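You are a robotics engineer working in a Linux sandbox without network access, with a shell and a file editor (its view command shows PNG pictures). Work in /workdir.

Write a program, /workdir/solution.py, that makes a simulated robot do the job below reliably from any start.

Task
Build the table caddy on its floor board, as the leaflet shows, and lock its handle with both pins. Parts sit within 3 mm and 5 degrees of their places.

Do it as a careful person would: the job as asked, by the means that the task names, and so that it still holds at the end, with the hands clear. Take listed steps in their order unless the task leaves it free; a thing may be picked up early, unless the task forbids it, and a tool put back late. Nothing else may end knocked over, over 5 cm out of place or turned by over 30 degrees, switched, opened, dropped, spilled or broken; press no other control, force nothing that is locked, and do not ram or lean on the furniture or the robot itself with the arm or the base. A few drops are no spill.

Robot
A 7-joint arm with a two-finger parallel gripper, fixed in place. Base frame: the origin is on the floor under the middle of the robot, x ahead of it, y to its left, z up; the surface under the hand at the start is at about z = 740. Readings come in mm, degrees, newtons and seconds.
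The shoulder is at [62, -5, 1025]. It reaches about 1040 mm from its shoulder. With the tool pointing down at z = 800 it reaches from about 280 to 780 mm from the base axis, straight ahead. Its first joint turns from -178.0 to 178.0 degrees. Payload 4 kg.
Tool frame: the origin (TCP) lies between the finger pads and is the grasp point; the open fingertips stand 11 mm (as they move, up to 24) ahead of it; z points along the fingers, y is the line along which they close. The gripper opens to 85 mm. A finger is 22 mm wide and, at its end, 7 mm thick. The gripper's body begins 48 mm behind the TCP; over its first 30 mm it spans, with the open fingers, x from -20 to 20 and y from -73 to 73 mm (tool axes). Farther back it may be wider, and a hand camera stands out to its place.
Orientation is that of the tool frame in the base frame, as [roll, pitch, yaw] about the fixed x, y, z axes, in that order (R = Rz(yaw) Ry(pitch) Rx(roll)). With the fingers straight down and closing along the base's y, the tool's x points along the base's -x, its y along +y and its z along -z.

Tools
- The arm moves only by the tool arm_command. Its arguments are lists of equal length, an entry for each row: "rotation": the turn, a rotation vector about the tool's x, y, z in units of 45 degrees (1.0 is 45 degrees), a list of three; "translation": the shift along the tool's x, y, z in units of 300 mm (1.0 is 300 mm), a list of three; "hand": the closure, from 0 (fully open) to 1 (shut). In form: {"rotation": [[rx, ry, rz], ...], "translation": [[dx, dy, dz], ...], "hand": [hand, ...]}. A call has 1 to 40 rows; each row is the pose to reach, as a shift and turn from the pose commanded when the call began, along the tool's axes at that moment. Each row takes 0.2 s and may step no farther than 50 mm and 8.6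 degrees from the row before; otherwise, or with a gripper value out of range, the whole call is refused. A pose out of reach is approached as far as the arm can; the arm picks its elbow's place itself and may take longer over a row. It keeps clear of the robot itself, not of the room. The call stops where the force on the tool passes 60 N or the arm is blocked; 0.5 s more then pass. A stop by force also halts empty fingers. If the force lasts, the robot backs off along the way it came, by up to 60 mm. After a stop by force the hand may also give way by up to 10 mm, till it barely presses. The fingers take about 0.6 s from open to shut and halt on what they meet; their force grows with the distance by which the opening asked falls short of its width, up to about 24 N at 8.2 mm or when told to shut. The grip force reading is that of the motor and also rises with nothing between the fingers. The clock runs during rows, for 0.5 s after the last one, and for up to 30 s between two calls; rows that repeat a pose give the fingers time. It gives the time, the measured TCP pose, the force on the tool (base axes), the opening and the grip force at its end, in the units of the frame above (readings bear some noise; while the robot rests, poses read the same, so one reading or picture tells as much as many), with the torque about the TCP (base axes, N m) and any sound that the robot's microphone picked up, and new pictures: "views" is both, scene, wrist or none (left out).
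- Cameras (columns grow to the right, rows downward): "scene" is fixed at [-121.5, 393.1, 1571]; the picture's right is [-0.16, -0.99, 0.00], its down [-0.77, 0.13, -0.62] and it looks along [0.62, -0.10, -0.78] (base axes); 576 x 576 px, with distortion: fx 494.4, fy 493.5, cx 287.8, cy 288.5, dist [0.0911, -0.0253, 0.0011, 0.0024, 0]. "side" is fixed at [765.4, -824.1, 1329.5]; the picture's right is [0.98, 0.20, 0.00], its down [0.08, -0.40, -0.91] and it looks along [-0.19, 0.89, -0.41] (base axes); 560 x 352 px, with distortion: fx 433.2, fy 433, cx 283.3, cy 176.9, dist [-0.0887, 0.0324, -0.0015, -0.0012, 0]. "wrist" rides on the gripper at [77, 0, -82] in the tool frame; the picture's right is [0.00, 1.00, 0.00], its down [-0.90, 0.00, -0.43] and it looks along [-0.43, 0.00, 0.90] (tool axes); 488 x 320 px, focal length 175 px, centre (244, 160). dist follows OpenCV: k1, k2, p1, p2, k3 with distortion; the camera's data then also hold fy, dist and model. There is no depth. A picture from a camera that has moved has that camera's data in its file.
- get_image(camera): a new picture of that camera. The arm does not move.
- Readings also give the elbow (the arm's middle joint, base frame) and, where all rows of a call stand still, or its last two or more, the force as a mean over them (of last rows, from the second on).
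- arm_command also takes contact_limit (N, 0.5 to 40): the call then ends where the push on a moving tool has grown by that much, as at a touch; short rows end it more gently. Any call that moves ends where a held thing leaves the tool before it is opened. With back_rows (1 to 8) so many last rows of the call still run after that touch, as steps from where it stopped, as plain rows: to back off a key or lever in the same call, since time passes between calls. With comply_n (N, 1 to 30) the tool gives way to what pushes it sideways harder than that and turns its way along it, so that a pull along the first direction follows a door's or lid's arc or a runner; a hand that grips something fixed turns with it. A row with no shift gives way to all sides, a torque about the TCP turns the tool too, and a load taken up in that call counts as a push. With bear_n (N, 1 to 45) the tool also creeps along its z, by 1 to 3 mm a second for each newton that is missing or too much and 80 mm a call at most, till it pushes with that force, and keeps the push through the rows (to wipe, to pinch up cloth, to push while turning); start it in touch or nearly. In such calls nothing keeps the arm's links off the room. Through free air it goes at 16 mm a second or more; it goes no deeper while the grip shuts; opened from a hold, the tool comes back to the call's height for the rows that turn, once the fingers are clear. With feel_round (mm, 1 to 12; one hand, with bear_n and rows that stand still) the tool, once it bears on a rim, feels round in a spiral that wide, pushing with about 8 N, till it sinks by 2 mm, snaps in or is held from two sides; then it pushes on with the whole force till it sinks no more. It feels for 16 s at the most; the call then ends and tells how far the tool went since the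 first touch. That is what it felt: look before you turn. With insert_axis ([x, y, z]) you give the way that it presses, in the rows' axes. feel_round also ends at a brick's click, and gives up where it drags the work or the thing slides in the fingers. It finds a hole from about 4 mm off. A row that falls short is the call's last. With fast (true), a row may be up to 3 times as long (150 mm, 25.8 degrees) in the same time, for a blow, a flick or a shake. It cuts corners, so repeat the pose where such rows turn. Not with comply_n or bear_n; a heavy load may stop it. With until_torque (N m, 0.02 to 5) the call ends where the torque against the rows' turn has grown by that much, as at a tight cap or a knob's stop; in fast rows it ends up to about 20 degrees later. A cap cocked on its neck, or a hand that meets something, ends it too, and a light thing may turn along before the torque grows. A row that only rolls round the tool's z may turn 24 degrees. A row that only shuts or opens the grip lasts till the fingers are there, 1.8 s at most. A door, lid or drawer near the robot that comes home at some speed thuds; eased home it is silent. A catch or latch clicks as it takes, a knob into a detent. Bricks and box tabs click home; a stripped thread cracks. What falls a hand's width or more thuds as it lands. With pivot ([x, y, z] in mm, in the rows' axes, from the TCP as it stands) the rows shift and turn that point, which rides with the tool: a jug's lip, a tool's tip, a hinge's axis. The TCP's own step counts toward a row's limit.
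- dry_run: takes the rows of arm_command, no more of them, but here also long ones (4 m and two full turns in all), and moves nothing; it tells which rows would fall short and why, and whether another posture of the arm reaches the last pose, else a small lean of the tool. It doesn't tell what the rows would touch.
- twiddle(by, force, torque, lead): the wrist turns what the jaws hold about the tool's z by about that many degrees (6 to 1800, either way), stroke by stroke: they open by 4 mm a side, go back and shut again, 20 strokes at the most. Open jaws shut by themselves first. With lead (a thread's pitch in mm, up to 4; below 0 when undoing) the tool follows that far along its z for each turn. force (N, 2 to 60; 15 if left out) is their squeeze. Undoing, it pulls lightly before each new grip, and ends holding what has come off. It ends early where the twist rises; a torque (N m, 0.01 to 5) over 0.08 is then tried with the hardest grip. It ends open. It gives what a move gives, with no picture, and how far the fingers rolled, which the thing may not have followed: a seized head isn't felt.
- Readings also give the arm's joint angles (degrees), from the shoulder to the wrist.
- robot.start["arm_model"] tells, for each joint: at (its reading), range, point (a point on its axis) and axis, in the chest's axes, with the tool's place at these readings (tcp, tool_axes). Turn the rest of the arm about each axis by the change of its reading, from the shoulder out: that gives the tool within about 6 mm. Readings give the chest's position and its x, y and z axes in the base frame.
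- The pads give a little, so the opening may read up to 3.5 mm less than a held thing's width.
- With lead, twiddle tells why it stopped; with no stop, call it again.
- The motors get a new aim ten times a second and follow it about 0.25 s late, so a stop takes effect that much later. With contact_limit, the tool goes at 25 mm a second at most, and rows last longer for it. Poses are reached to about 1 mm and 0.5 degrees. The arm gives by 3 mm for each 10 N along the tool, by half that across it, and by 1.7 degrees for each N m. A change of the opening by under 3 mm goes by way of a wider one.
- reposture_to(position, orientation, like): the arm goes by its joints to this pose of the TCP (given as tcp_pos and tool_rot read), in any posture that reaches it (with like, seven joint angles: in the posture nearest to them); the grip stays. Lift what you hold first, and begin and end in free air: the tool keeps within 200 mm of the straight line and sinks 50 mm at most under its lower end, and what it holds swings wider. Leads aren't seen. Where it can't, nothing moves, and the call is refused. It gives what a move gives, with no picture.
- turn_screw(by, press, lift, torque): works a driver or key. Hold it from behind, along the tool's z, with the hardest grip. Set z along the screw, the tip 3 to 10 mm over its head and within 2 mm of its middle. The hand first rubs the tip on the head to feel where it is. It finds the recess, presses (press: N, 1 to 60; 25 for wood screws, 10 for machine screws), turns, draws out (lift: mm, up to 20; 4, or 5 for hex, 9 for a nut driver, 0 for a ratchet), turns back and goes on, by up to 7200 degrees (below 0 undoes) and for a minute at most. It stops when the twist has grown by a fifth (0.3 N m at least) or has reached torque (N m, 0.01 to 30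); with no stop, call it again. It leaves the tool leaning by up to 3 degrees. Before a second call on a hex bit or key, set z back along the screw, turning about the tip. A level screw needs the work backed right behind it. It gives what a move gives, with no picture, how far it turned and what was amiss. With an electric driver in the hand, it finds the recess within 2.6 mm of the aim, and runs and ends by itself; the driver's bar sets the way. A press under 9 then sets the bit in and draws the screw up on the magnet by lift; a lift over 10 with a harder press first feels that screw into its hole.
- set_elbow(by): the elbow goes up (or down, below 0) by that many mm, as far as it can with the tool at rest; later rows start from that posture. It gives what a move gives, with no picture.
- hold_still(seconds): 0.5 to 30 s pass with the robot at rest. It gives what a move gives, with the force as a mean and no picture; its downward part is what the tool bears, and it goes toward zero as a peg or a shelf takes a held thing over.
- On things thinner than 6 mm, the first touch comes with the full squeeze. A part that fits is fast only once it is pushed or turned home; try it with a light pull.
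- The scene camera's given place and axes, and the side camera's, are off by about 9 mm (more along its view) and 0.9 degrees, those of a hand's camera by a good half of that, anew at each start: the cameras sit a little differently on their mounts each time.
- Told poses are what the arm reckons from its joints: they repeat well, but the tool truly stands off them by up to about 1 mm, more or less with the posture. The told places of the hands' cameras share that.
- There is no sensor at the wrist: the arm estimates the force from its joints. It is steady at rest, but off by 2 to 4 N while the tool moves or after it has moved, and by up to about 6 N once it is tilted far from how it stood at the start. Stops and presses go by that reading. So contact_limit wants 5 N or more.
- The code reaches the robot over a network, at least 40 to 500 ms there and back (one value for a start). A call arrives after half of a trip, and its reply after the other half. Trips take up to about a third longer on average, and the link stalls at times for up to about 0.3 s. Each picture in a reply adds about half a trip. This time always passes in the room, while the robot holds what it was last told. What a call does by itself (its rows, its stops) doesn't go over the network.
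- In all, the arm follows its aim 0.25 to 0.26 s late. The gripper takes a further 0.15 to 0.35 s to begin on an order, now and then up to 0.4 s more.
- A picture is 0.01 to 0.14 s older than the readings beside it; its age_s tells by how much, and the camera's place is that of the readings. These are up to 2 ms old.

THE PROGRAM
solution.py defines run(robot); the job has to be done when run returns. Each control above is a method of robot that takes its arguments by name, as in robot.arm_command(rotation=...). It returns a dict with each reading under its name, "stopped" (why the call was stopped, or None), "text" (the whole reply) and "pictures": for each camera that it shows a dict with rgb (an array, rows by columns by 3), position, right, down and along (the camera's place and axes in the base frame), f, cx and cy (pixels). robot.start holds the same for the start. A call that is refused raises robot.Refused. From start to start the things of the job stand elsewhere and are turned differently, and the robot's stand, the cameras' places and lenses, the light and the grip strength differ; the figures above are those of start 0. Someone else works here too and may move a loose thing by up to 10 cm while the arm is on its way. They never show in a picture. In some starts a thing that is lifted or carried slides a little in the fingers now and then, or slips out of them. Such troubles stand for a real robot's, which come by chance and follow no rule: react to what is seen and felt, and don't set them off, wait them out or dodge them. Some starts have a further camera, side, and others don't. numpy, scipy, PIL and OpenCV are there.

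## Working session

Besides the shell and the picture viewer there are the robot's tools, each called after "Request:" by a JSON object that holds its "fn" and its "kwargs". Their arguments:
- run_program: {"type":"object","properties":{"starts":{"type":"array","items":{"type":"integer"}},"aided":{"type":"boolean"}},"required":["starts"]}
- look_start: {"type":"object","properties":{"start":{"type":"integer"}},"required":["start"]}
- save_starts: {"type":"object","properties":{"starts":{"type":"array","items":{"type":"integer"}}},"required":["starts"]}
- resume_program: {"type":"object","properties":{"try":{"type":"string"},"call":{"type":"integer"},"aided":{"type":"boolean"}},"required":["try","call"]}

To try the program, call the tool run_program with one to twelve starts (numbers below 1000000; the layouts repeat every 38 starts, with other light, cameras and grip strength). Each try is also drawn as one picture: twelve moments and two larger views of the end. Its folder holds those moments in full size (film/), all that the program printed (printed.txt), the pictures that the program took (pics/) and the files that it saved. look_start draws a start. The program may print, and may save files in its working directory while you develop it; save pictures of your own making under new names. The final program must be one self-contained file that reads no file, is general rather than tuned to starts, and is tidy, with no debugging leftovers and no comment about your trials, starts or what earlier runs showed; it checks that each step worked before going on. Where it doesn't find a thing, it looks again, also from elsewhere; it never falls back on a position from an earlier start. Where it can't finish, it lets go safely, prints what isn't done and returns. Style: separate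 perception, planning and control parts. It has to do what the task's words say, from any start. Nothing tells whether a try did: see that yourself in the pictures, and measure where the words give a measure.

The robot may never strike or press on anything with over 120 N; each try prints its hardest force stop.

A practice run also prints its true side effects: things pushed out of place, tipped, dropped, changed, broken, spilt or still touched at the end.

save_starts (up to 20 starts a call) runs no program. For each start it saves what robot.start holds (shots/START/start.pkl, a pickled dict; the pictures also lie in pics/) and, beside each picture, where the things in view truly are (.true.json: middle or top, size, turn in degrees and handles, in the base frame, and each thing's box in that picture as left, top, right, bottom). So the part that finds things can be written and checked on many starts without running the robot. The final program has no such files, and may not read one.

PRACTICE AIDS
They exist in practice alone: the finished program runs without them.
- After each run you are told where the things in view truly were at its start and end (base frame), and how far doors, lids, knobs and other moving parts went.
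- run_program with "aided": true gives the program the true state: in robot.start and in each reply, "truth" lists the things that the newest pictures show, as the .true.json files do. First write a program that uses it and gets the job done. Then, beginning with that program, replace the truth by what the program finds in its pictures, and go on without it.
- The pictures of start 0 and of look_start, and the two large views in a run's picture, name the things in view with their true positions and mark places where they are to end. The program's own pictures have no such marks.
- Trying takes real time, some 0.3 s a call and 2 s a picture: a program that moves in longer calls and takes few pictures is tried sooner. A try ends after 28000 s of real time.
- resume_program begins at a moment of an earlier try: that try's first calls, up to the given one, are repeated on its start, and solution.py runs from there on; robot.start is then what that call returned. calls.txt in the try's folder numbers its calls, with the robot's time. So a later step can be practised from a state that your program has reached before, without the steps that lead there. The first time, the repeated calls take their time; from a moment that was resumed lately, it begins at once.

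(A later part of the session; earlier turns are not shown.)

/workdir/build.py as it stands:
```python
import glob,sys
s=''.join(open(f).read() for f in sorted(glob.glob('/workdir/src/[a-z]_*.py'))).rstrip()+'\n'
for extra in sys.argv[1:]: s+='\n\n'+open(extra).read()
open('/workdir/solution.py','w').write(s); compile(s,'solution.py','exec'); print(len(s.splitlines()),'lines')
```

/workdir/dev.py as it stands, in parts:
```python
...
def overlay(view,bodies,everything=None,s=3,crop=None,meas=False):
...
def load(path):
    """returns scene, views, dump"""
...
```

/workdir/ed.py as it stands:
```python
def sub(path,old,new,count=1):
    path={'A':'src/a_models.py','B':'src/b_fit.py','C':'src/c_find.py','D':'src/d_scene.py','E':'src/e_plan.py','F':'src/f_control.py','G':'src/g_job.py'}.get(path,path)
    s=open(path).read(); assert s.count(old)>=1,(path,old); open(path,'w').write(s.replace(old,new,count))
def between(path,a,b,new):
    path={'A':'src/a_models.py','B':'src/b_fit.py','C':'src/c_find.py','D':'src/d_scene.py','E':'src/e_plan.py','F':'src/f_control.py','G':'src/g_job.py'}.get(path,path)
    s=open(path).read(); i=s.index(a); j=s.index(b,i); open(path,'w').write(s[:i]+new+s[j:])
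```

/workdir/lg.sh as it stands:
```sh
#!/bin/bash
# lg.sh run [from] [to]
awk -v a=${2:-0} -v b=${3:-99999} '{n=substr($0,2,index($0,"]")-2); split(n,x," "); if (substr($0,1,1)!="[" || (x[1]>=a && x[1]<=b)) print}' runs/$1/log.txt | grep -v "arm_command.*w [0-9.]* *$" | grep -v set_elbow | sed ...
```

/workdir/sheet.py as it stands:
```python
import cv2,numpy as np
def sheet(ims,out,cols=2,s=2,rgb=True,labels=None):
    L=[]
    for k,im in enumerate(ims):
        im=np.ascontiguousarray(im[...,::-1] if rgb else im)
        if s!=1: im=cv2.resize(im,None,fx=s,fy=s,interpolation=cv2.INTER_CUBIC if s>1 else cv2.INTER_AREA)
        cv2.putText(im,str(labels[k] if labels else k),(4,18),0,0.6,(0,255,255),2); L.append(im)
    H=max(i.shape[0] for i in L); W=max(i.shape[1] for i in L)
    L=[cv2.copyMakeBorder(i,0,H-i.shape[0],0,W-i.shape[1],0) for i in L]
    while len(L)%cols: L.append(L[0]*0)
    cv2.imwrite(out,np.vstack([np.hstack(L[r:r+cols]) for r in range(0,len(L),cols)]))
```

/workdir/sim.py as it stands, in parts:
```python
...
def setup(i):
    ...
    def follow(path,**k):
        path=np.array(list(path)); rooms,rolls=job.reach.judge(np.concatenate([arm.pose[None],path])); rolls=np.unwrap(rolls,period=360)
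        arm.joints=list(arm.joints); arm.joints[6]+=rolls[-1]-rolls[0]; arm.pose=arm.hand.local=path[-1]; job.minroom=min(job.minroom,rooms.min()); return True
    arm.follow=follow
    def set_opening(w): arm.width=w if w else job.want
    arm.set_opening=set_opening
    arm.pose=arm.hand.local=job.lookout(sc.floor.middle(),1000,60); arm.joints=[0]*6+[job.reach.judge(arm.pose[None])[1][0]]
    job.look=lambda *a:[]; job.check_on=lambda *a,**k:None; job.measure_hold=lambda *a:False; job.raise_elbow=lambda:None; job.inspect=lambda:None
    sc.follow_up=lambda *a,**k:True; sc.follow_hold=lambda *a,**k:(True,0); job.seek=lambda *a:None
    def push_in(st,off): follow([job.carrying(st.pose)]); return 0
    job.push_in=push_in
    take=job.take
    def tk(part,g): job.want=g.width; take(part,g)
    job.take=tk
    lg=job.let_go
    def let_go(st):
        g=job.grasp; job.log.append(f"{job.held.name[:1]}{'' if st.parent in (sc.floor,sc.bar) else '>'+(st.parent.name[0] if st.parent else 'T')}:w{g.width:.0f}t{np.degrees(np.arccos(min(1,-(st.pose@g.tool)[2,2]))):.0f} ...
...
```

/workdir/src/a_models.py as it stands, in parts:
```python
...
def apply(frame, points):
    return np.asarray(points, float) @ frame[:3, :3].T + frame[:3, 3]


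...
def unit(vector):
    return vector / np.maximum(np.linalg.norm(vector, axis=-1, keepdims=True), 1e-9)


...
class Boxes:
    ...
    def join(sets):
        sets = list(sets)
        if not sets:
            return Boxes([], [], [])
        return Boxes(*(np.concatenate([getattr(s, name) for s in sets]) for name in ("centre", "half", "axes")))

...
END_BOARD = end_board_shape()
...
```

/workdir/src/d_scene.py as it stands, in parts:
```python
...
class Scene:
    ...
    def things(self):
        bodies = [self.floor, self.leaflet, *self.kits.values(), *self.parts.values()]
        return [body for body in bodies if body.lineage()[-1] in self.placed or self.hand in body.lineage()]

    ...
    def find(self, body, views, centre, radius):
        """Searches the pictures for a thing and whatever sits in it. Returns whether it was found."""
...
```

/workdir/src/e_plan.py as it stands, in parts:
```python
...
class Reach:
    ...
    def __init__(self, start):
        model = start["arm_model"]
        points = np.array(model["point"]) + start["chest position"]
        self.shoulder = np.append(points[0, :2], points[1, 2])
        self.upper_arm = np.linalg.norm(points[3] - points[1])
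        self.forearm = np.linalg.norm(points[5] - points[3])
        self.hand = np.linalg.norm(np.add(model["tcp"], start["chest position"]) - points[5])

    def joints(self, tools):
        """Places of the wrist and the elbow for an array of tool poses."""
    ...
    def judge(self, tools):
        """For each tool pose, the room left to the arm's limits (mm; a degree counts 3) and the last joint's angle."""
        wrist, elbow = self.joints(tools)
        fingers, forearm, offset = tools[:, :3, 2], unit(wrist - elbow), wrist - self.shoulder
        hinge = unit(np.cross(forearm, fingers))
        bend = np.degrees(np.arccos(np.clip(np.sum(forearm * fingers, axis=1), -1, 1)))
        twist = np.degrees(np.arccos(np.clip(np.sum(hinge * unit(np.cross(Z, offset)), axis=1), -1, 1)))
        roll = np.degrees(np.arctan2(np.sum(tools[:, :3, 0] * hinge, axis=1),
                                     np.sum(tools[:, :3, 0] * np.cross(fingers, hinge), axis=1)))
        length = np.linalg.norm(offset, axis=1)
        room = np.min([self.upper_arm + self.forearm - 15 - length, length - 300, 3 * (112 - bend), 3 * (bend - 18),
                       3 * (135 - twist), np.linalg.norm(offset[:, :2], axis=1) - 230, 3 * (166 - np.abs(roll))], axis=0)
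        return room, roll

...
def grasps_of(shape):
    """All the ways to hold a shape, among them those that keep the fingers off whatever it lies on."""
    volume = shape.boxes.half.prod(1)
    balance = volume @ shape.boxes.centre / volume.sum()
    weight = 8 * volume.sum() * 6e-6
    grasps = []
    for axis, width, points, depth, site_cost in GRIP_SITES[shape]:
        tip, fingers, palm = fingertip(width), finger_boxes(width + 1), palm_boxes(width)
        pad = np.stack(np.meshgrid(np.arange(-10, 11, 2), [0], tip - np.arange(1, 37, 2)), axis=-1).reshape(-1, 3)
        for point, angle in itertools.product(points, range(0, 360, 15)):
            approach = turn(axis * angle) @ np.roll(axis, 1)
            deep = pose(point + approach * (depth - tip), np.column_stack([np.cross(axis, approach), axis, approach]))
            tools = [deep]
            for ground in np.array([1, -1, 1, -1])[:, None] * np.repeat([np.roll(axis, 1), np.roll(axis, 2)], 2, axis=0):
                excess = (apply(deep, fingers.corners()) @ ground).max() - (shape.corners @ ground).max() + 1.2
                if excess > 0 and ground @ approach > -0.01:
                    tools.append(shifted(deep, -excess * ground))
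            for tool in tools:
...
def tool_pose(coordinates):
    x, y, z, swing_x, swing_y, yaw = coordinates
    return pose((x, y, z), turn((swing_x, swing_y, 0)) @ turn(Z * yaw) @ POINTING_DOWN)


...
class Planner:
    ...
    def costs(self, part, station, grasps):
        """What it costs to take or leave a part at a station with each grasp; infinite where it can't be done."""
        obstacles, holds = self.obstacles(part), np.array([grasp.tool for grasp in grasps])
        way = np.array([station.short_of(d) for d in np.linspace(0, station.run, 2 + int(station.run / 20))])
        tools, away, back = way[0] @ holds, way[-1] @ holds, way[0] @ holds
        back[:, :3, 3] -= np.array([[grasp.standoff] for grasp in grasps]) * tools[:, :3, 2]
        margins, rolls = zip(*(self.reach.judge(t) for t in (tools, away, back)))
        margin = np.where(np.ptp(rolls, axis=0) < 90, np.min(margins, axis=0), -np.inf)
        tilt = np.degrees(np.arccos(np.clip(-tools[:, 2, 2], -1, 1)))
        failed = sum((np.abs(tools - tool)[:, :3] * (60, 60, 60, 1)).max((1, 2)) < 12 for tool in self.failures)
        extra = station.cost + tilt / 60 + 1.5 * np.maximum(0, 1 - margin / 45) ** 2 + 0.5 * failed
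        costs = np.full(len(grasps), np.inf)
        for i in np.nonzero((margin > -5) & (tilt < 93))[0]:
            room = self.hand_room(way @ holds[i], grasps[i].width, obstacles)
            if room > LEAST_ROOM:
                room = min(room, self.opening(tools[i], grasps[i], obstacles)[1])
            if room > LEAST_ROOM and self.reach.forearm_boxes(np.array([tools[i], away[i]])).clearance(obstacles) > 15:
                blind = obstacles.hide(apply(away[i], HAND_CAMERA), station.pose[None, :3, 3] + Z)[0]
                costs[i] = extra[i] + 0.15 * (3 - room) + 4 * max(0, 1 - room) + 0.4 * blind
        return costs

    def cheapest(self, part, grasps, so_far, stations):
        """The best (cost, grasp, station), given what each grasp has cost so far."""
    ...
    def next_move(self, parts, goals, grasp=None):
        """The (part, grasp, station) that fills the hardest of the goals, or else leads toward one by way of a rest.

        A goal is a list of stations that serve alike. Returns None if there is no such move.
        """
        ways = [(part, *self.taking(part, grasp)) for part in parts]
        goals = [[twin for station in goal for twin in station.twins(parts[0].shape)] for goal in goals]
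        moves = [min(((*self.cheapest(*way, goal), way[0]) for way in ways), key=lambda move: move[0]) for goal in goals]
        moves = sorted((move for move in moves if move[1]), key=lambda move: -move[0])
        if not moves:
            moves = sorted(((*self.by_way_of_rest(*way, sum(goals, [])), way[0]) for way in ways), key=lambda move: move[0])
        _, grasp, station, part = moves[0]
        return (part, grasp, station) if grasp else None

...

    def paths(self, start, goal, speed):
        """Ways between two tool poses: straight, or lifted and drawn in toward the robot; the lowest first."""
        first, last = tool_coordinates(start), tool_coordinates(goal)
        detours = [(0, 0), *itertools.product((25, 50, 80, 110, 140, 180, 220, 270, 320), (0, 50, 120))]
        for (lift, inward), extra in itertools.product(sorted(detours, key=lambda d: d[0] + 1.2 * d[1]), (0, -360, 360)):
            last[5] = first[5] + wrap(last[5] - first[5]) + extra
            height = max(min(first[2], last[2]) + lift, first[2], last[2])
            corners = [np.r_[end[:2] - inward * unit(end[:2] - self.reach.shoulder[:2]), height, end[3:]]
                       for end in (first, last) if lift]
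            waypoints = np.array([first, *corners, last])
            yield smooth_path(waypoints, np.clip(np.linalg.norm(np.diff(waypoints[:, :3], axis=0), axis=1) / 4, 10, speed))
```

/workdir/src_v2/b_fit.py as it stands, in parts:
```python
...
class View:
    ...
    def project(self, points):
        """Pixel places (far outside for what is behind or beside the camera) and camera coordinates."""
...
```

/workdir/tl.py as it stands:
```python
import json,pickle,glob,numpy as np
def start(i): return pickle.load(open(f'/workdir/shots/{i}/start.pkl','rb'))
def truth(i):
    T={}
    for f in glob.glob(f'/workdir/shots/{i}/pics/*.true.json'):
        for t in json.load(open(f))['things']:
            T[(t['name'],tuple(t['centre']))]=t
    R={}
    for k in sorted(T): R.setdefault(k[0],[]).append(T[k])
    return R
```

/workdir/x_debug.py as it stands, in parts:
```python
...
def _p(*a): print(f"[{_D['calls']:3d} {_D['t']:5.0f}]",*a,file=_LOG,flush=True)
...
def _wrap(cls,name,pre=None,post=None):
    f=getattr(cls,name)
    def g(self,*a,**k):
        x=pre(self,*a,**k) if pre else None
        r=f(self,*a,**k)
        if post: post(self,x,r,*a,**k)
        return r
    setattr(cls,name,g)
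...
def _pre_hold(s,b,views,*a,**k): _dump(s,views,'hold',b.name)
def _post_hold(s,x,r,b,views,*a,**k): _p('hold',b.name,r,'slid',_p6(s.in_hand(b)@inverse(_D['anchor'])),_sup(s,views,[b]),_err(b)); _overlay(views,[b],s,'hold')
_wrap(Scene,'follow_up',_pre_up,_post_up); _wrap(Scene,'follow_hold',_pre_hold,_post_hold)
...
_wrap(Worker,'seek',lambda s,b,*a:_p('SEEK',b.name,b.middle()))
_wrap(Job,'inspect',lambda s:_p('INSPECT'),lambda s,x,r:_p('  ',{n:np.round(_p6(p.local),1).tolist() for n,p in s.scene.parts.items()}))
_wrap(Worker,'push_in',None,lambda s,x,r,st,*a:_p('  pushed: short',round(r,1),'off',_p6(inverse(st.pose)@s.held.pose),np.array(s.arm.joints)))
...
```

```bash
cd /workdir && cat > e3.py <<'E'
from ed import *
sub('E','''itertools.product(points, range(0, 360, 15)):''','''itertools.product(points, np.arange(0, 360, 7.5 if shape is END_BOARD else 15)):''')
sub('E','''        margin = np.where(np.ptp(rolls, axis=0) < 90, np.min(margins, axis=0), -np.inf)''',
'''        margin = np.where(np.ptp(rolls, axis=0) < 90, np.min(np.add(margins, [[0], [0], [5]]), axis=0), -np.inf)''')
between('E','''        moves = [min(((*self.cheapest(*way, goal)''','''        if not moves:''','''        table = [[(*self.cheapest(*way, goal), way[0]) for way in ways] for goal in goals]
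        pairings = [[row[i] for row, i in zip(table, order)] for order in itertools.permutations(range(len(ways)))]
        pairing = min(pairings, key=lambda moves: sum(min(move[0], 50) for move in moves))
        moves = sorted((move for move in pairing if move[1]), key=lambda move: -move[0])
        moves = moves or sorted((move for row in table for move in row if move[1]), key=lambda move: move[0])
''')
sub('E','''            corners = [np.r_[end[:2] - inward * unit(end[:2] - self.reach.shoulder[:2]), height, end[3:]]
                       for end in (first, last) if lift]
''','''            corners = [self.corner(end, height, inward) for end in (first, last) if lift]
''')
sub('E','''    def paths(self''','''    def corner(self, end, height, inward):
        """A waypoint over the end of a path; where the arm is too short, the hand points outward to make up for it."""
        outward = unit(end[:2] - self.reach.shoulder[:2])
        choices = [np.r_[end[:2] - inward * outward, height, end[3:5] + lean * outward[::-1] * (1, -1), end[5]]
                   for lean in (0, 8, 16, 24, 32)]
        wrists = self.reach.joints(np.array([tool_pose(choice) for choice in choices]))[0]
        spare = self.reach.length - np.linalg.norm(wrists - self.reach.shoulder, axis=1)
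        return choices[np.argmax(spare > 12)]

    def paths(self''')
sub('E','''        self.hand = np.linalg.norm(np.add''','''        self.length = self.upper_arm + self.forearm - 15
        self.hand = np.linalg.norm(np.add''')
sub('E','self.upper_arm + self.forearm - 15 - length','self.length - length')
E
python e3.py; export OMP_NUM_THREADS=1 OPENBLAS_NUM_THREADS=1; (python sim.py "range(0,38,2)" > o1.txt 2>&1 &  python sim.py "range(1,38,2)" > o2.txt 2>&1; wait); sort -n o1.txt o2.txt | cut -c1-150 | sed 's/p:w16t0\[-*[89],5\]//g'
```

```text
0 ok room 27 9s p:w16t15[12,5] 
1 ok room 16 9s e:w12t38 e:w12t22 h:w16t15 p:w16t30[18,7] 
2 ok room 1 8s e:w12t8 p:w16t15[12,5] 
3 ok room 21 8s e:w12t8  
4 ok room 10 7s e:w12t15 p:w16t15[12,5] 
5 ok room -0 8s e:w12t15 e:w12t8  
6 ok room 14 6s e:w12t23 e:w12t15 p:w16t15[12,5] 
7 ok room -5 8s e:w12t8  
8 ok room 12 7s e:w12t8 h:w16t15  
9 ok room 19 8s  
10 ok room 14 8s e:w12t8  
11 ok room 23 7s e:w12t23 e:w12t15  
12 ok room 31 8s  
13 ok room 28 8s e:w12t15 e:w12t8  
14 ok room 16 8s e:w12t7  
15 ok room 19 6s e:w40t30 e:w12t23 h:w16t15 p:w16t30[18,7] 
16 ok room 7 6s e:w12t45 e:w12t30 p:w16t30[18,7] 
17 ok room 11 8s e:w12t23 e:w12t8 p:w16t15[-12,5] 
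18 ok room 26 7s e:w12t23 e:w12t15  
19 ok room 5 6s e:w12t30 e:w12t23 p:w16t30[18,7] 
20 ok room -1 7s e:w12t15 e:w12t15 p:w16t15[12,5] 
21 ok room 25 9s  
22 ok room 17 7s e:w40t30 e:w12t23  
23 ok room 28 8s p:w16t15[12,5] 
24 ok room 9 7s e:w40t8 p:w16t15[-12,5] 
25 ok room 27 6s h:w16t15 p:w16t15[12,5] 
26 ok room 25 7s h:w16t15  
27 ok room 23 6s e:w12t15 e:w12t8 h:w16t15 p:w16t15[12,5] 
28 ok room 28 8s e:w12t8 e:w12t8  
29 ok room -4 5s e:w12t15 e:w12t15 p:w16t15[-12,5] 
30 ok room 33 9s e:w12t8 e:w12t8  
31 ok room 18 7s e:w12t23 e:w12t15 p:w16t30[18,7] 
32 ok room 11 6s e:w40t8 e:w12t15 p:w16t15[-12,5] 
33 ok room -1 7s e:w12t15 e:w12t8 s:w8t15 h:w16t30 p:w16t45[21,9] 
34 ok room 15 6s e:w12t15 e:w12t8 p:w16t15[12,5] 
35 ok room 12 8s  
36 ok room 28 9s e:w12t8  
37 ok room 16 6s e:w12t38 e:w12t23 p:w16t30[18,7] 
```

```bash
cd /workdir && python - <<'E'
from ed import *
sub('x_debug.py',"_p('hold',b.name,r,'slid'","_p('hold',b.name,r[0],f'{r[1]:.1f}','slid'")
sub('x_debug.py',"_wrap(Job,'inspect'","_wrap(Worker,'examine',lambda s,b:_p('EXAMINE',b.name))\n_wrap(Job,'inspect'")
E
python build.py x_debug.py
```

```text
2040 lines
```

Request:
{"fn": "run_program", "kwargs": {"starts": [0,1,2,3,4,15,19,24], "aided": true}}

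```text
start 0: the program ran to its end; ended at 691 s after 470 calls; force stops 0; side effects: none; picture: runs/012_start0/film.png
truly, at the start (base frame, mm): caddy floor middle [510.0, 331.0, 748.0], turned 70.0 degrees; end board middle [244.0, 601.0, 845.0], turned 51.0 degrees; side rail middle [692.0, 91.0, 767.0], turned 37.0 degrees; end board middle [295.0, 560.0, 845.0], turned 51.0 degrees; side rail middle [727.0, 45.0, 767.0], turned 37.0 degrees; short divider middle [186.0, 480.0, 767.0], turned -39.0 degrees; handle bar middle [686.0, 148.0, 757.0], turned -144.0 degrees; locking pin middle [280.0, 438.0, 779.0], turned -39.0 degrees; locking pin middle [330.0, 500.0, 779.0], turned -39.0 degrees; caddy leaflet middle [683.0, 514.0, 873.0], turned -45.0 degrees; parts board middle [683.0, 103.0, 750.0], turned -53.0 degrees; parts board middle [263.0, 528.0, 757.0], turned -39.0 degrees
truly, at the end (base frame, mm): caddy floor middle [510.0, 331.0, 748.0], turned 70.0 degrees; end board middle [542.0, 420.0, 834.0], turned 160.0 degrees; side rail middle [549.0, 317.0, 798.0], turned 70.0 degrees; end board middle [478.0, 241.0, 834.0], turned 160.0 degrees; side rail middle [470.0, 345.0, 798.0], turned 70.0 degrees; short divider middle [510.0, 331.0, 798.0], turned 160.0 degrees; handle bar middle [510.0, 331.0, 901.0], turned -110.0 degrees; locking pin middle [546.0, 431.0, 913.0], turned -110.0 degrees; locking pin middle [475.0, 232.0, 913.0], turned -110.0 degrees; caddy leaflet middle [683.0, 514.0, 873.0], turned -45.0 degrees; parts board middle [683.0, 103.0, 750.0], turned -52.0 degrees; parts board middle [262.0, 527.0, 757.0], turned -39.0 degrees
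The caddy is built and its handle is locked with both pins.
troubles: 0 [] t 690.1

start 1: the program ran to its end; ended at 582 s after 377 calls; force stops 0; side effects: none; picture: runs/012_start1/film.png
truly, at the start (base frame, mm): caddy floor middle [490.0, 497.0, 748.0], turned -164.0 degrees; end board middle [185.0, 759.0, 845.0], turned 52.0 degrees; side rail middle [640.0, 293.0, 767.0], turned 46.0 degrees; end board middle [236.0, 720.0, 845.0], turned 52.0 degrees; side rail middle [682.0, 253.0, 767.0], turned 46.0 degrees; short divider middle [129.0, 638.0, 767.0], turned -38.0 degrees; handle bar middle [413.0, 310.0, 754.0], turned 150.0 degrees; locking pin middle [223.0, 597.0, 779.0], turned -38.0 degrees; locking pin middle [272.0, 660.0, 779.0], turned -38.0 degrees; parts board middle [629.0, 304.0, 750.0], turned -44.0 degrees
truly, at the end (base frame, mm): caddy floor middle [490.0, 497.0, 748.0], turned -164.0 degrees; end board middle [581.0, 523.0, 834.0], turned 106.0 degrees; side rail middle [622.0, 309.0, 760.0], turned 46.0 degrees; end board middle [398.0, 471.0, 834.0], turned 106.0 degrees; side rail middle [478.0, 538.0, 798.0], turned 16.0 degrees; short divider middle [129.0, 638.0, 767.0], turned -38.0 degrees; handle bar middle [413.0, 310.0, 754.0], turned 150.0 degrees; locking pin middle [223.0, 597.0, 779.0], turned -38.0 degrees; locking pin middle [272.0, 660.0, 779.0], turned -38.0 degrees; parts board middle [629.0, 304.0, 750.0], turned -44.0 degrees
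Stopped: no way to bring the side rail 1 to its place. Not fitted: both side rails, the divider, the handle bar, both pins.
troubles: 6 ['155:side rail 1 is not where it was', '177:ay to bring the side rail 1 to its p', '227:ay to bring the side rail 1 to its p', '276:ay to bring the side rail 1 to its p'] t 581.7

start 2: the program ran to its end; ended at 1003 s after 565 calls; force stops 0; side effects: none; picture: runs/012_start2/film.png
truly, at the start (base frame, mm): caddy floor middle [434.0, 400.0, 748.0], turned 29.0 degrees; end board middle [220.0, 629.0, 845.0], turned 40.0 degrees; side rail middle [595.0, 145.0, 767.0], turned 42.0 degrees; end board middle [262.0, 579.0, 845.0], turned 40.0 degrees; side rail middle [633.0, 102.0, 767.0], turned 42.0 degrees; short divider middle [140.0, 522.0, 767.0], turned -50.0 degrees; handle bar middle [516.0, 156.0, 757.0], turned 60.0 degrees; locking pin middle [224.0, 462.0, 779.0], turned -50.0 degrees; locking pin middle [285.0, 514.0, 779.0], turned -50.0 degrees; parts board middle [585.0, 156.0, 750.0], turned -48.0 degrees; parts board middle [224.0, 554.0, 757.0], turned -50.0 degrees
truly, at the end (base frame, mm): caddy floor middle [437.0, 403.0, 748.0], turned 29.0 degrees; end board middle [520.0, 449.0, 834.0], turned 119.0 degrees; side rail middle [417.0, 439.0, 798.0], turned 29.0 degrees; end board middle [354.0, 356.0, 834.0], turned -61.0 degrees; side rail middle [458.0, 366.0, 798.0], turned -151.0 degrees; short divider middle [437.0, 402.0, 798.0], turned -61.0 degrees; handle bar middle [437.0, 402.0, 901.0], turned 29.0 degrees; locking pin middle [530.0, 453.0, 913.0], turned -151.0 degrees; locking pin middle [344.0, 351.0, 913.0], turned 29.0 degrees; caddy leaflet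 middle [652.0, 550.0, 873.0], turned -44.0 degrees; parts board middle [224.0, 554.0, 757.0], turned -50.0 degrees; parts board middle [585.0, 156.0, 750.0], turned -48.0 degrees
The caddy is built and its handle is locked with both pins.
troubles: 2 ['218:handle bar is not where it was', '255:handle bar is not where it was'] t 1000.9

start 3: the program ran to its end; ended at 667 s after 452 calls; force stops 0; side effects: none; picture: runs/012_start3/film.png
truly, at the start (base frame, mm): caddy floor middle [441.0, 439.0, 748.0], turned -47.0 degrees; end board middle [143.0, 648.0, 845.0], turned 56.0 degrees; side rail middle [628.0, 176.0, 767.0], turned 53.0 degrees; end board middle [197.0, 611.0, 845.0], turned 56.0 degrees; side rail middle [675.0, 141.0, 767.0], turned 53.0 degrees; short divider middle [95.0, 523.0, 767.0], turned -34.0 degrees; handle bar middle [327.0, 297.0, 748.0], turned -71.0 degrees; locking pin middle [192.0, 488.0, 779.0], turned -34.0 degrees; locking pin middle [237.0, 554.0, 779.0], turned -34.0 degrees; parts board middle [168.0, 577.0, 757.0], turned -34.0 degrees
truly, at the end (base frame, mm): caddy floor middle [440.0, 441.0, 748.0], turned -47.0 degrees; end board middle [375.0, 510.0, 834.0], turned 43.0 degrees; side rail middle [470.0, 469.0, 798.0], turned 133.0 degrees; end board middle [505.0, 371.0, 834.0], turned 43.0 degrees; side rail middle [409.0, 412.0, 798.0], turned 133.0 degrees; short divider middle [440.0, 441.0, 798.0], turned -137.0 degrees; handle bar middle [439.0, 441.0, 901.0], turned 133.0 degrees; locking pin middle [366.0, 518.0, 913.0], turned -47.0 degrees; locking pin middle [512.0, 365.0, 913.0], turned -47.0 degrees; caddy leaflet middle [607.0, 576.0, 873.0], turned -46.0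 degrees; parts board middle [169.0, 577.0, 757.0], turned -34.0 degrees; parts board middle [615.0, 185.0, 750.0], turned -37.0 degrees
The caddy is built and its handle is locked with both pins.
troubles: 0 [] t 666.1

start 4: the program ran to its end; ended at 530 s after 337 calls; force stops 0; side effects: none; picture: runs/012_start4/film.png
truly, at the start (base frame, mm): caddy floor middle [386.0, 458.0, 748.0], turned -141.0 degrees; end board middle [147.0, 684.0, 845.0], turned 31.0 degrees; side rail middle [599.0, 185.0, 767.0], turned 64.0 degrees; end board middle [181.0, 628.0, 845.0], turned 31.0 degrees; side rail middle [651.0, 159.0, 767.0], turned 64.0 degrees; short divider middle [51.0, 591.0, 767.0], turned -59.0 degrees; handle bar middle [395.0, 299.0, 748.0], turned 36.0 degrees; locking pin middle [125.0, 518.0, 779.0], turned -59.0 degrees; locking pin middle [193.0, 560.0, 779.0], turned -59.0 degrees; parts board middle [585.0, 191.0, 750.0], turned -26.0 degrees
truly, at the end (base frame, mm): caddy floor middle [386.0, 459.0, 748.0], turned -141.0 degrees; end board middle [460.0, 518.0, 834.0], turned 129.0 degrees; side rail middle [360.0, 491.0, 798.0], turned 39.0 degrees; end board middle [312.0, 400.0, 834.0], turned -51.0 degrees; side rail middle [412.0, 425.0, 798.0], turned 39.0 degrees; short divider middle [386.0, 458.0, 798.0], turned -51.0 degrees; handle bar middle [388.0, 460.0, 901.0], turned 38.0 degrees; locking pin middle [470.0, 525.0, 913.0], turned 38.0 degrees; locking pin middle [305.0, 394.0, 913.0], turned -141.0 degrees; caddy leaflet middle [558.0, 630.0, 873.0], turned -44.0 degrees; parts board middle [139.0, 609.0, 757.0], turned -59.0 degrees
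The caddy is built and its handle is locked with both pins.
troubles: 0 [] t 529.0

start 15: the program ran to its end; ended at 745 s after 389 calls; force stops 0; side effects: none; picture: runs/012_start15/film.png
truly, at the start (base frame, mm): caddy floor middle [498.0, 484.0, 748.0], turned 38.0 degrees; end board middle [220.0, 752.0, 845.0], turned 29.0 degrees; side rail middle [638.0, 281.0, 767.0], turned 39.0 degrees; end board middle [251.0, 695.0, 845.0], turned 29.0 degrees; side rail middle [675.0, 236.0, 767.0], turned 39.0 degrees; short divider middle [120.0, 664.0, 767.0], turned -61.0 degrees; handle bar middle [554.0, 308.0, 757.0], turned -164.0 degrees; locking pin middle [190.0, 588.0, 779.0], turned -61.0 degrees; locking pin middle [260.0, 626.0, 779.0], turned -61.0 degrees; parts board middle [209.0, 678.0, 757.0], turned -61.0 degrees
truly, at the end (base frame, mm): caddy floor middle [498.0, 484.0, 748.0], turned 38.0 degrees; end board middle [573.0, 542.0, 834.0], turned -52.0 degrees; side rail middle [524.0, 450.0, 798.0], turned 38.0 degrees; end board middle [424.0, 425.0, 834.0], turned 128.0 degrees; side rail middle [473.0, 516.0, 798.0], turned 38.0 degrees; short divider middle [499.0, 483.0, 798.0], turned 128.0 degrees; handle bar middle [499.0, 484.0, 901.0], turned -142.0 degrees; locking pin middle [415.0, 419.0, 913.0], turned 38.0 degrees; locking pin middle [582.0, 549.0, 913.0], turned -142.0 degrees; parts board middle [628.0, 292.0, 750.0], turned -51.0 degrees; caddy leaflet middle [639.0, 689.0, 873.0], turned -44.0 degrees
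The caddy is built and its handle is locked with both pins.
troubles: 0 [] t 742.2

start 19: the program ran to its end; ended at 534 s after 356 calls; force stops 0; side effects: none; picture: runs/012_start19/film.png
truly, at the start (base frame, mm): caddy floor middle [390.0, 403.0, 748.0], turned -55.0 degrees; end board middle [252.0, 768.0, 845.0], turned 53.0 degrees; side rail middle [658.0, 220.0, 767.0], turned 35.0 degrees; end board middle [304.0, 729.0, 845.0], turned 53.0 degrees; side rail middle [691.0, 172.0, 767.0], turned 35.0 degrees; short divider middle [198.0, 646.0, 767.0], turned -37.0 degrees; handle bar middle [723.0, 232.0, 757.0], turned -145.0 degrees; locking pin middle [293.0, 606.0, 779.0], turned -37.0 degrees; locking pin middle [341.0, 670.0, 779.0], turned -37.0 degrees; parts board middle [273.0, 696.0, 757.0], turned -37.0 degrees
truly, at the end (base frame, mm): caddy floor middle [390.0, 403.0, 748.0], turned -55.0 degrees; end board middle [336.0, 481.0, 834.0], turned 34.0 degrees; side rail middle [355.0, 379.0, 798.0], turned 125.0 degrees; end board middle [443.0, 324.0, 834.0], turned -146.0 degrees; side rail middle [424.0, 427.0, 798.0], turned 124.0 degrees; short divider middle [390.0, 403.0, 798.0], turned 34.0 degrees; handle bar middle [390.0, 402.0, 901.0], turned -56.0 degrees; locking pin middle [449.0, 315.0, 913.0], turned -56.0 degrees; locking pin middle [331.0, 490.0, 913.0], turned -56.0 degrees; parts board middle [649.0, 232.0, 750.0], turned -55.0 degrees; parts board middle [272.0, 695.0, 757.0], turned -37.0 degrees; caddy leaflet middle [683.0, 655.0, 873.0], turned -45.0 degrees
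The caddy is built and its handle is locked with both pins.
troubles: 0 [] t 533.5

start 24: the program ran to its end; ended at 1498 s after 1024 calls; force stops 0; side effects: none; picture: runs/012_start24/film.png
truly, at the start (base frame, mm): caddy floor middle [427.0, 460.0, 748.0], turned 42.0 degrees; end board middle [195.0, 652.0, 845.0], turned 43.0 degrees; side rail middle [666.0, 195.0, 767.0], turned 32.0 degrees; end board middle [240.0, 605.0, 845.0], turned 43.0 degrees; side rail middle [697.0, 146.0, 767.0], turned 32.0 degrees; short divider middle [121.0, 541.0, 767.0], turned -47.0 degrees; handle bar middle [545.0, 278.0, 756.0], turned -112.0 degrees; locking pin middle [208.0, 485.0, 779.0], turned -47.0 degrees; locking pin middle [266.0, 540.0, 779.0], turned -47.0 degrees; parts board middle [204.0, 577.0, 757.0], turned -47.0 degrees
truly, at the end (base frame, mm): caddy floor middle [428.0, 461.0, 748.0], turned 42.0 degrees; end board middle [498.0, 524.0, 834.0], turned -48.0 degrees; side rail middle [456.0, 429.0, 798.0], turned 42.0 degrees; end board middle [358.0, 396.0, 834.0], turned 132.0 degrees; side rail middle [400.0, 491.0, 798.0], turned 42.0 degrees; short divider middle [428.0, 460.0, 798.0], turned 132.0 degrees; handle bar middle [429.0, 461.0, 901.0], turned -138.0 degrees; locking pin middle [507.0, 532.0, 913.0], turned -138.0 degrees; locking pin middle [320.0, 366.0, 751.0], turned 42.0 degrees; parts board middle [204.0, 577.0, 757.0], turned -47.0 degrees
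Stopped: the pin 2 is nowhere to be seen. Not fitted: both pins.
troubles: 6 ['174:side rail 2 is not where it was', '489:pin 1 does not go in', '607:pin 1 does not go in', '741:pin 1 does not go in'] t 1497.4
```

```bash
cd /workdir; cat > summ.py <<'E'
import sys,glob,re
for d in sorted(glob.glob(f'runs/{sys.argv[1]}_start*'),key=lambda d:int(d.split('start')[1])):
    L=open(d+'/log.txt').read().splitlines(); out=[]; cur=None
    for l in L:
        n=l[1:l.find(']')].split()[0] if l.startswith('[') else ''
        if 'TAKE' in l: w=l.split('TAKE')[1].split(); out.append(f' {w[0][0]}')
        elif 'PUT' in l and not re.search('PUT (floor|handle)',l): out.append('>'+l.split('PUT ')[1][0])
        elif 'pushed' in l: s=float(l.split('short')[1].split()[0]); out.append('.' if s<2.5 else f'x{s:.0f}')
        elif 'ENTER' in l: out.append('E')
        elif 'TROUBLE' in l: out.append(f'[{n}:'+re.sub('the |is not where it was','',l.split('TROUBLE ')[1])[:22].strip()+']')
        elif ' hold ' in l:
            m=re.search(r'(True|False) ([\d.]+) slid',l)
            if m and float(m[2])>2.8: out.append(f'~{float(m[2]):.0f}')
            if m and m[1]=='False': out.append('?')
        elif 'heard' in l: out.append('<'+l.split('heard: ')[1][:5]+'>')
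        elif 'Traceback' in l: out.append(' CRASH')
    print(d.split('start')[1],''.join(out)[:int(sys.argv[2]) if len(sys.argv)>2 else 330],L[-1].split(']')[-1][:9])
E
python summ.py 012
```

```text
0  e. e. sx17. s. d~7~6. hE~3 hE~6 h p~9~11. px22x22x23x22.  cpu 47.6
1  e~12. e~16. s. s[155:side rail 1][177:no way to bring side r][227:no way to bring side r][276:no way to bring side r][325:no way to bring side r][376:no way to bring side r]  cpu 88.2
2  e~9. e. s. s~10. d. h[218:handle bar] h[255:handle bar] hE hE px23x23. p~3x22x22x21x21x21. h  cpu 60.4
3  e. e. s. s. d. hE hE~6 h h px23. px24x24x24.  cpu 50.0
4  e. e. s. s. d. hE hE p. p.  cpu 42.0
15  e. e. s. s. d~3~4~3~3~3~4. hE hE h p. p.  cpu 45.7
19  e. e. s. s. d. hE~5 hE p. p.  cpu 41.7
24  ex15~3. e~7. s. s<thud'>[174:side rail 2] s. d. hE hE h px23x22x23x23x23x23x23x23[489:pin 1 does not go in]x24x23x23x23x23x23x23x23[607:pin 1 does not go in]x23x23~3x21x23x23x23x23x23[741:pin 1 does not go in]x24x23x23x24x23x18~3x23x23[868:pin 1 does not go in]x23x23x23x23x24~7. p<thud'>[987:pin 2]  cpu 93.1
```

```bash
cd /workdir && f(){ ./lg.sh $1 $2 $3 | sed 's/follow_up/up/; s/handle bar/bar/' | grep -v "arm_command" | cut -c1-128; }; f 012_start3 330 450 | head -48
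```

```text
[333 514] taken w 16.1 [85.9 48.6 28.4 73.4 -23.2 63.7 -89.7]
[333 514] PUT bar [106. 0. 8. 0. 0. 90.] w16 tip[0. -9. 5.] tilt0
[337 521] hold pin 2 True 1.6 slid [0.29 0.06 1.24 -0.09 -0.59 0. ] wr0.72/25 sc1.00/3 err [-0.7 0.8 -1.5] tilt 5
[337 521] up bar True moved [-0.34 0.14 -0.4 0.4 0.01 0.04] barx 0.6 wr0.94/36 sc0.98/64 err [-0.9 0.9 -0.6] tilt 0
[341 525] hold pin 2 True 1.5 slid [0.29 0.06 1.24 -0.09 -0.59 0. ] wr0.72/25 sc0.55/3 err [-0.4 1.4 -1.7] tilt 4
[341 525] up bar True moved [0.02 0.23 0.1 0.01 0. -0.07] barx 0.7 wr0.97/33 sc0.98/63 err [-0.7 1.1 -0.4] tilt 0
[346 532] pushed: short 22.9 off [-0.28 -2.81 22.88 5.28 0.07 -0.01] [50.2 43.2 32.5 63.1 -26.4 80.9 -67.2]
[351 538] hold pin 2 True 1.4 slid [0.31 0.16 1.13 -0.09 -0.53 -0.01] wr0.76/25 sc1.00/3 err [-0.4 0.9 -1.7] tilt 5
[351 538] up bar True moved [-0.09 -0.12 -0.27 -0.02 0.03 0.04] barx 0.9 wr0.97/37 sc0.98/64 err [-0.9 1. -0.7] tilt 0
[355 542] hold pin 2 True 1.8 slid [0.31 0.16 1.13 -0.09 -0.53 -0.01] wr0.88/25 sc0.50/3 err [-0.6 0.9 -1.3] tilt 5
[355 542] up bar True moved [-0.12 -0.13 -0.09 -0.02 0. 0.01] barx 0.9 wr1.00/34 sc0.98/63 err [-1. 1. -0.8] tilt 0
[362 552] pushed: short -1.0 off [0.38 -0.31 -0.96 -0.02 -0.16 -0.04] [54.4 43.8 33.1 66.7 -22.5 75.1 -70.2]
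[367 557] up pin 2 True moved [0.63 -0.39 0.66 0.44 0.24 0.33] barx 0.3 wr0.64/25 sc0.93/14 err [-0.8 0.8 -0.4] tilt 0
[367 557] TAKE pin 1 w16 tip[0. 8. 5.] tilt1
[373 568] up pin 1 True moved [1.17 -1.04 0.08 -0.19 -0.34 -0.71] barx 0.3 wr0.79/24 sc0.93/14 err [-0.6 0.9 -0.3] tilt 0
[380 580] taken w 16.1 [67.8 39.2 -12.2 89.8 9.4 51.5 62.6]
[380 580] PUT bar [-106. 0. 8. 0. 0. 90.] w16 tip[0. 8. 5.] tilt0
[384 585] hold pin 1 True 0.9 slid [0.02 0.07 0.58 0. -0.59 -0.02] wr0.74/22 sc0.87/15 err [-0.1 0.6 0.3] tilt 5
[384 585] up bar True moved [0.1 -0.06 0.15 0.04 0. 0.01] barx 0.0 wr1.00/37 sc0.98/62 err [-0.4 0.6 -0.3] tilt 0
[388 590] hold pin 1 True 0.6 slid [0.02 0.07 0.58 0. -0.59 -0.02] wr0.82/25 sc0.91/14 err [0.3 1. -0.4] tilt 5
[388 590] up bar True moved [0.02 -0.18 -0.36 -0.01 0.02 -0. ] barx 0.1 wr1.00/34 sc1.00/61 err [-0.5 0.4 -0.7] tilt 0
[393 597] pushed: short 23.6 off [0.44 2.21 23.59 -5.13 0.09 0. ] [59.4 46.5 -7.9 52.4 9.9 83.1 67. ]
[398 602] hold pin 1 True 1.4 slid [-0.06 0.19 0.81 -0.11 -0.85 -0.04] wr0.76/25 sc0.93/15 err [0.3 0.1 -0.2] tilt 5
[398 602] up bar True moved [-0.06 -0.07 -0.42 -0.01 -0.01 -0.16] barx 0.1 wr0.97/38 sc1.00/60 err [-0.6 1.4 -1.1] tilt 0
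[402 606] hold pin 1 True 0.8 slid [-0.06 0.19 0.81 -0.11 -0.85 -0.04] wr0.81/25 sc0.98/14 err [-0.1 0.6 0.2] tilt 4
[402 606] up bar True moved [0.02 0.01 -0.01 0.15 -0.01 -0.02] barx 0.1 wr1.00/34 sc0.98/61 err [-0.6 1.4 -1.1] tilt 0
[407 613] pushed: short 23.8 off [-0.03 2.31 23.77 -5.28 -0.08 -0.09] [59.1 46.3 -8.5 52.7 10.2 82.8 66.4]
[412 619] hold pin 1 True 0.9 slid [-0.18 0.15 0.23 -0.06 -0.68 0.02] wr0.82/22 sc0.87/15 err [-0.4 0.5 0.3] tilt 4
[412 619] up bar True moved [-0.45 0.08 0.32 0.04 0.02 -0.01] barx 0.6 wr1.00/39 sc0.97/60 err [-0.8 0.8 -0.8] tilt 0
[416 623] hold pin 1 True 0.5 slid [-0.18 0.15 0.23 -0.06 -0.68 0.02] wr0.69/25 sc0.92/14 err [0.5 0.2 0.6] tilt 5
[416 623] up bar True moved [0.04 0. 0.3 -0.17 0.06 0. ] barx 0.6 wr1.00/34 sc0.97/60 err [-0.8 0.8 -0.5] tilt 0
[421 630] pushed: short 24.2 off [1.77 2.44 24.16 -4.79 -0.17 -0.15] [58.7 46.6 -9.2 52.1 10.5 83.1 66.4]
[426 636] hold pin 1 True 1.3 slid [-0.04 0.09 0.75 0.02 -0.71 -0.02] wr0.70/22 sc0.87/15 err [0.3 0.8 0.1] tilt 5
[426 636] up bar True moved [0.12 -0.01 -0.17 0.12 -0.04 0.02] barx 0.3 wr1.00/39 sc0.97/60 err [-0.7 0.7 -0.6] tilt 0
[430 640] hold pin 1 True 0.4 slid [-0.04 0.09 0.75 0.02 -0.71 -0.02] wr0.67/22 sc0.91/14 err [0.2 0.5 -0.2] tilt 5
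[430 640] up bar True moved [0.04 0.1 0.06 -0.16 0.02 -0.02] barx 0.5 wr1.00/34 sc0.97/60 err [-0.6 0.7 -0.6] tilt 0
[437 650] pushed: short -0.2 off [-0.97 -0.03 -0.19 -0.2 -0.24 -0.02] [54.6 45.7 -11.8 58.6 8.1 76. 68.2]
[442 655] up pin 1 True moved [-0.52 0.78 0.62 0.6 -0.24 0.14] barx 1.6 wr0.69/27 sc0.89/9 err [0.1 1.3 0.4] tilt 0
[442 655] INSPECT
```

```bash
cd /workdir && f(){ ./lg.sh $1 $2 $3 | sed 's/follow_up/up/; s/handle bar/bar/' | grep -v "arm_command" | cut -c1-128; }; f 012_start24 360 400 | head -20; f 012_start24 920 1024 | tail -24
```

```text
[363 585] up bar True moved [-0.95 0.21 0.55 -0.08 -0.01 0.06] barx -1.0 wr0.85/104 sc0.94/85 err [1. -0.3 -0.3] tilt 0
[363 585] TAKE pin 1 w16 tip[0. 18. 7.] tilt29
[369 598] up pin 1 True moved [0.09 0.14 0.1 -0.32 -0.37 0.09] barx -1.0 wr0.94/18 sc1.00/14 err [0.6 0.5 -0.4] tilt 0
[376 611] taken w 15.7 [48.2 37.8 -13.1 103.4 -34.7 36.6 103. ]
[376 611] PUT bar [106. 0. 8. -0. -0. -90.] w16 tip[0. 18. 7.] tilt30
[380 619] hold pin 1 True 1.2 slid [-0.17 0.27 0.59 -0.06 -1.39 -0.11] wr0.94/17 sc0.88/16 err [-0. -0.8 -1.2] tilt 4
[380 619] up bar True moved [0.07 -0.13 -0.63 0.05 -0.09 -0.08] barx -1.0 wr1.00/31 sc0.97/91 err [1.1 -0.4 -0.9] tilt 0
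[384 624] hold pin 1 True 0.5 slid [-0.17 0.27 0.59 -0.06 -1.39 -0.11] wr0.88/17 sc1.00/14 err [0.6 -0.4 -1.7] tilt 3
[384 624] up bar True moved [0.21 -0.29 0.07 -0.03 -0.04 0. ] barx -0.8 wr0.92/26 sc0.97/90 err [1.5 -0.4 -0.8] tilt 0
[389 631] pushed: short 23.0 off [0.52 2.75 23. -4.76 -0.07 0.09] [63.8 41.5 23.9 70.5 -17.9 44.7 3.2]
[394 637] hold pin 1 True 1.6 slid [-0.29 0.52 0.92 -0.13 -1.48 -0.18] wr0.94/17 sc0.88/16 err [0.4 -0.5 -1.3] tilt 3
[394 637] up bar True moved [-1.42 0.08 -0.16 0.04 0. -0.02] barx -1.4 wr0.94/33 sc0.98/90 err [0.4 -0.3 -1. ] tilt 0
[398 642] hold pin 1 True 0.6 slid [-0.29 0.52 0.92 -0.13 -1.48 -0.18] wr0.88/17 sc0.79/14 err [0.1 -0.3 -1.1] tilt 2
[398 642] up bar True moved [0.67 0.09 0.24 -0.06 -0.01 0.01] barx -1.4 wr0.88/27 sc0.98/89 err [0.8 0.2 -0.8] tilt 0
[941 1365] hold pin 1 True 2.1 slid [-1.36 0.28 4.22 -0.12 -0.58 -0.09] wr0.82/17 sc0.93/14 err [0.7 0.1 -1.1] tilt 2
[941 1365] up bar True moved [0.02 0.17 -0.38 -0.03 0.07 0.12] barx 1.9 wr0.90/30 sc0.99/89 err [1.4 -0.3 -1.3] tilt 0
[946 1372] pushed: short 23.7 off [-0.21 4.35 23.73 -4.52 0.43 0.04] [62.3 41.9 22.1 68.1 -16.7 46.8 2.3]
[951 1378] hold pin 1 True 6.9 slid [-3.72 0.45 8.77 -0.19 1.46 -0.11] wr0.74/16 sc0.95/20 err [0.7 -0.2 -1.2] tilt 2
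[951 1378] up bar True moved [-1.24 -0.06 -0.09 0.02 -0.01 -0.12] barx 1.0 wr0.86/38 sc0.99/91 err [1.6 -0.2 -1.4] tilt 0
[955 1382] hold pin 1 True 0.8 slid [-3.85 0.33 9.1 -0.15 0.76 -0.06] wr0.94/16 sc0.95/20 err [0.9 -0.8 -2.1] tilt 4
[955 1382] up bar True moved [-0.27 -0.25 -0.21 -0.02 -0.02 0.04] barx 0.9 wr0.95/39 sc0.98/91 err [1.5 -0.6 -1.6] tilt 0
[959 1387] hold pin 1 True 1.0 slid [-3.85 0.33 9.1 -0.15 0.76 -0.06] wr0.69/16 sc0.89/19 err [0.2 -0.5 -2. ] tilt 3
[959 1387] up bar True moved [0.72 0.14 0.43 0.03 0. -0.13] barx 1.2 wr0.87/32 sc0.99/90 err [2. 0. -1.2] tilt 0
[966 1398] pushed: short -1.3 off [0.29 -0.57 -1.27 0.29 0.03 0.22] [63.8 40.1 21.9 77.2 -17.3 36.1 3.5]
[971 1403] up pin 1 True moved [0.24 0.54 0.51 -0.11 0.38 -0.47] barx 1.6 wr0.72/18 sc1.00/9 err [2. 0.4 -0.5] tilt 0
[971 1403] TAKE pin 2 w16 tip[0. 11. 5.] tilt0
[977 1414] up pin 2 True moved [0.21 0.4 0.84 0.17 0.2 -0.12] barx 1.6 wr0.78/25 sc0.86/14 err [1.1 0. -1.1] tilt 0
[984 1427] taken w 16.0 [79.1 47.4 18.3 72.9 -15.8 61.7 -106.1]
[984 1427] PUT bar [-106. 0. 8. 0. 0. 90.] w16 tip[0. 11. 5.] tilt0
[987 1437] TROUBLE the pin 2 is not where it was
[987 1437] SEEK pin 2 [342.55 378.14 992.43]
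[997 1447] find pin 2 False [342.79 378.38 988.44 -2.11 -5.71 132.22] 0.35 err [-164.4 -153.9 79.4] tilt 0
[1003 1458] find pin 2 False [342.79 378.38 988.44 -2.11 -5.71 132.22] 0.33 err [-164.4 -153.9 79.4] tilt 0
[1008 1464] find pin 2 False [342.79 378.38 988.44 -2.11 -5.71 132.22] 0.30 err [-164.4 -153.9 79.4] tilt 0
[1013 1472] find pin 2 False [342.79 378.38 988.44 -2.11 -5.71 132.22] 0.25 err [-164.4 -153.9 79.4] tilt 0
[1018 1481] find pin 2 False [342.79 378.38 988.44 -2.11 -5.71 132.22] 0.30 err [-164.4 -153.9 79.4] tilt 0
[1023 1490] find pin 2 False [342.79 378.38 988.44 -2.11 -5.71 132.22] 0.31 err [-164.4 -153.9 79.4] tilt 0
[1024 1497] cpu 93.17252949899999
```

```bash
cd /workdir && cat > t19.py <<'E'
from dev import *
def crop(path,name,cam=0,s=6,h=55,w=40,ov=True):
    sc,views,d=load(path); v=views[cam]; p=sc.B[name]
    u=v.project(apply(p.pose,(0,0,-10)))[0].astype(int)
    im=overlay(v,[p,sc.bar],sc.things(),s) if ov else cv2.resize(v.rgb,None,fx=s,fy=s,interpolation=cv2.INTER_CUBIC)
    return im[(u[1]-h)*s:(u[1]+h)*s,(u[0]-w)*s:(u[0]+w)*s]
if __name__=='__main__':
    fs=sorted(glob.glob('runs/012_start24/d3[7-9]*_up.pkl'))
    print(fs)
    fs=[f for f in fs if pickle.load(open(f,'rb'))['extra']=='handle bar'][:2]
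    ims=[crop(f,'pin 1',ov=o,s=5,h=60,w=35) for f in fs for o in (0,1)]
    cv2.imwrite('v/a.jpg',np.hstack(ims)[...,::-1],[1,92])
E
python t19.py
```

```text
['runs/012_start24/d380_up.pkl', 'runs/012_start24/d384_up.pkl', 'runs/012_start24/d394_up.pkl', 'runs/012_start24/d398_up.pkl']
```

View /workdir/v/a.jpg

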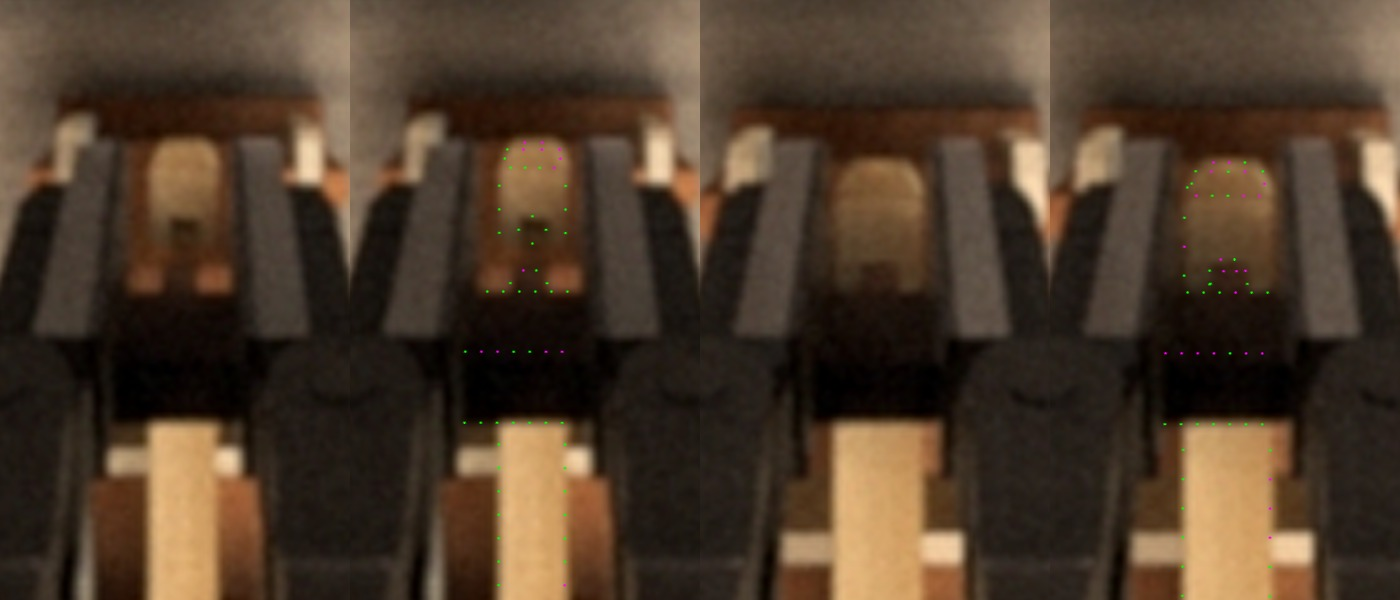

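```bash
cd /workdir && cat > t20.py <<'E'
from t19 import *
ims=[]
for run in (0,2,3,4,15,19):
    seen=set()
    for f in sorted(glob.glob(f'runs/012_start{run}/d*_hold.pkl')):
        d=pickle.load(open(f,'rb'))
        if d['extra'].startswith('pin') and d['extra'] not in seen:
            seen.add(d['extra']); im=crop(f,d['extra'],ov=False,s=7,h=24,w=16); ims.append(np.clip((im/255.)**0.6*300,0,255).astype(np.uint8))
print(d['truth'][0], [t for t in d['truth'] if 'pin' in t['name']])
cv2.imwrite('v/a.jpg',np.vstack([np.hstack(ims[:6]),np.hstack(ims[6:12])])[...,::-1],[1,92])
E
python t20.py
```

```text
{'name': 'caddy floor', 'centre': [390.0, 403.0, 748.0], 'size': [240.0, 112.0, 16.0], 'yaw': -55.0, 'tilt': 0, 'foot_top_z': [740.0, 756.0]} [{'name': 'locking pin', 'centre': [451.0, 312.0, 943.0], 'size': [8.0, 16.0, 56.0], 'yaw': -56.0, 'tilt': 3, 'foot_top_z': [915.0, 971.0]}, {'name': 'locking pin', 'centre': [330.0, 490.0, 913.0], 'size': [8.0, 16.0, 56.0], 'yaw': -56.0, 'tilt': 0, 'foot_top_z': [885.0, 941.0]}]
```

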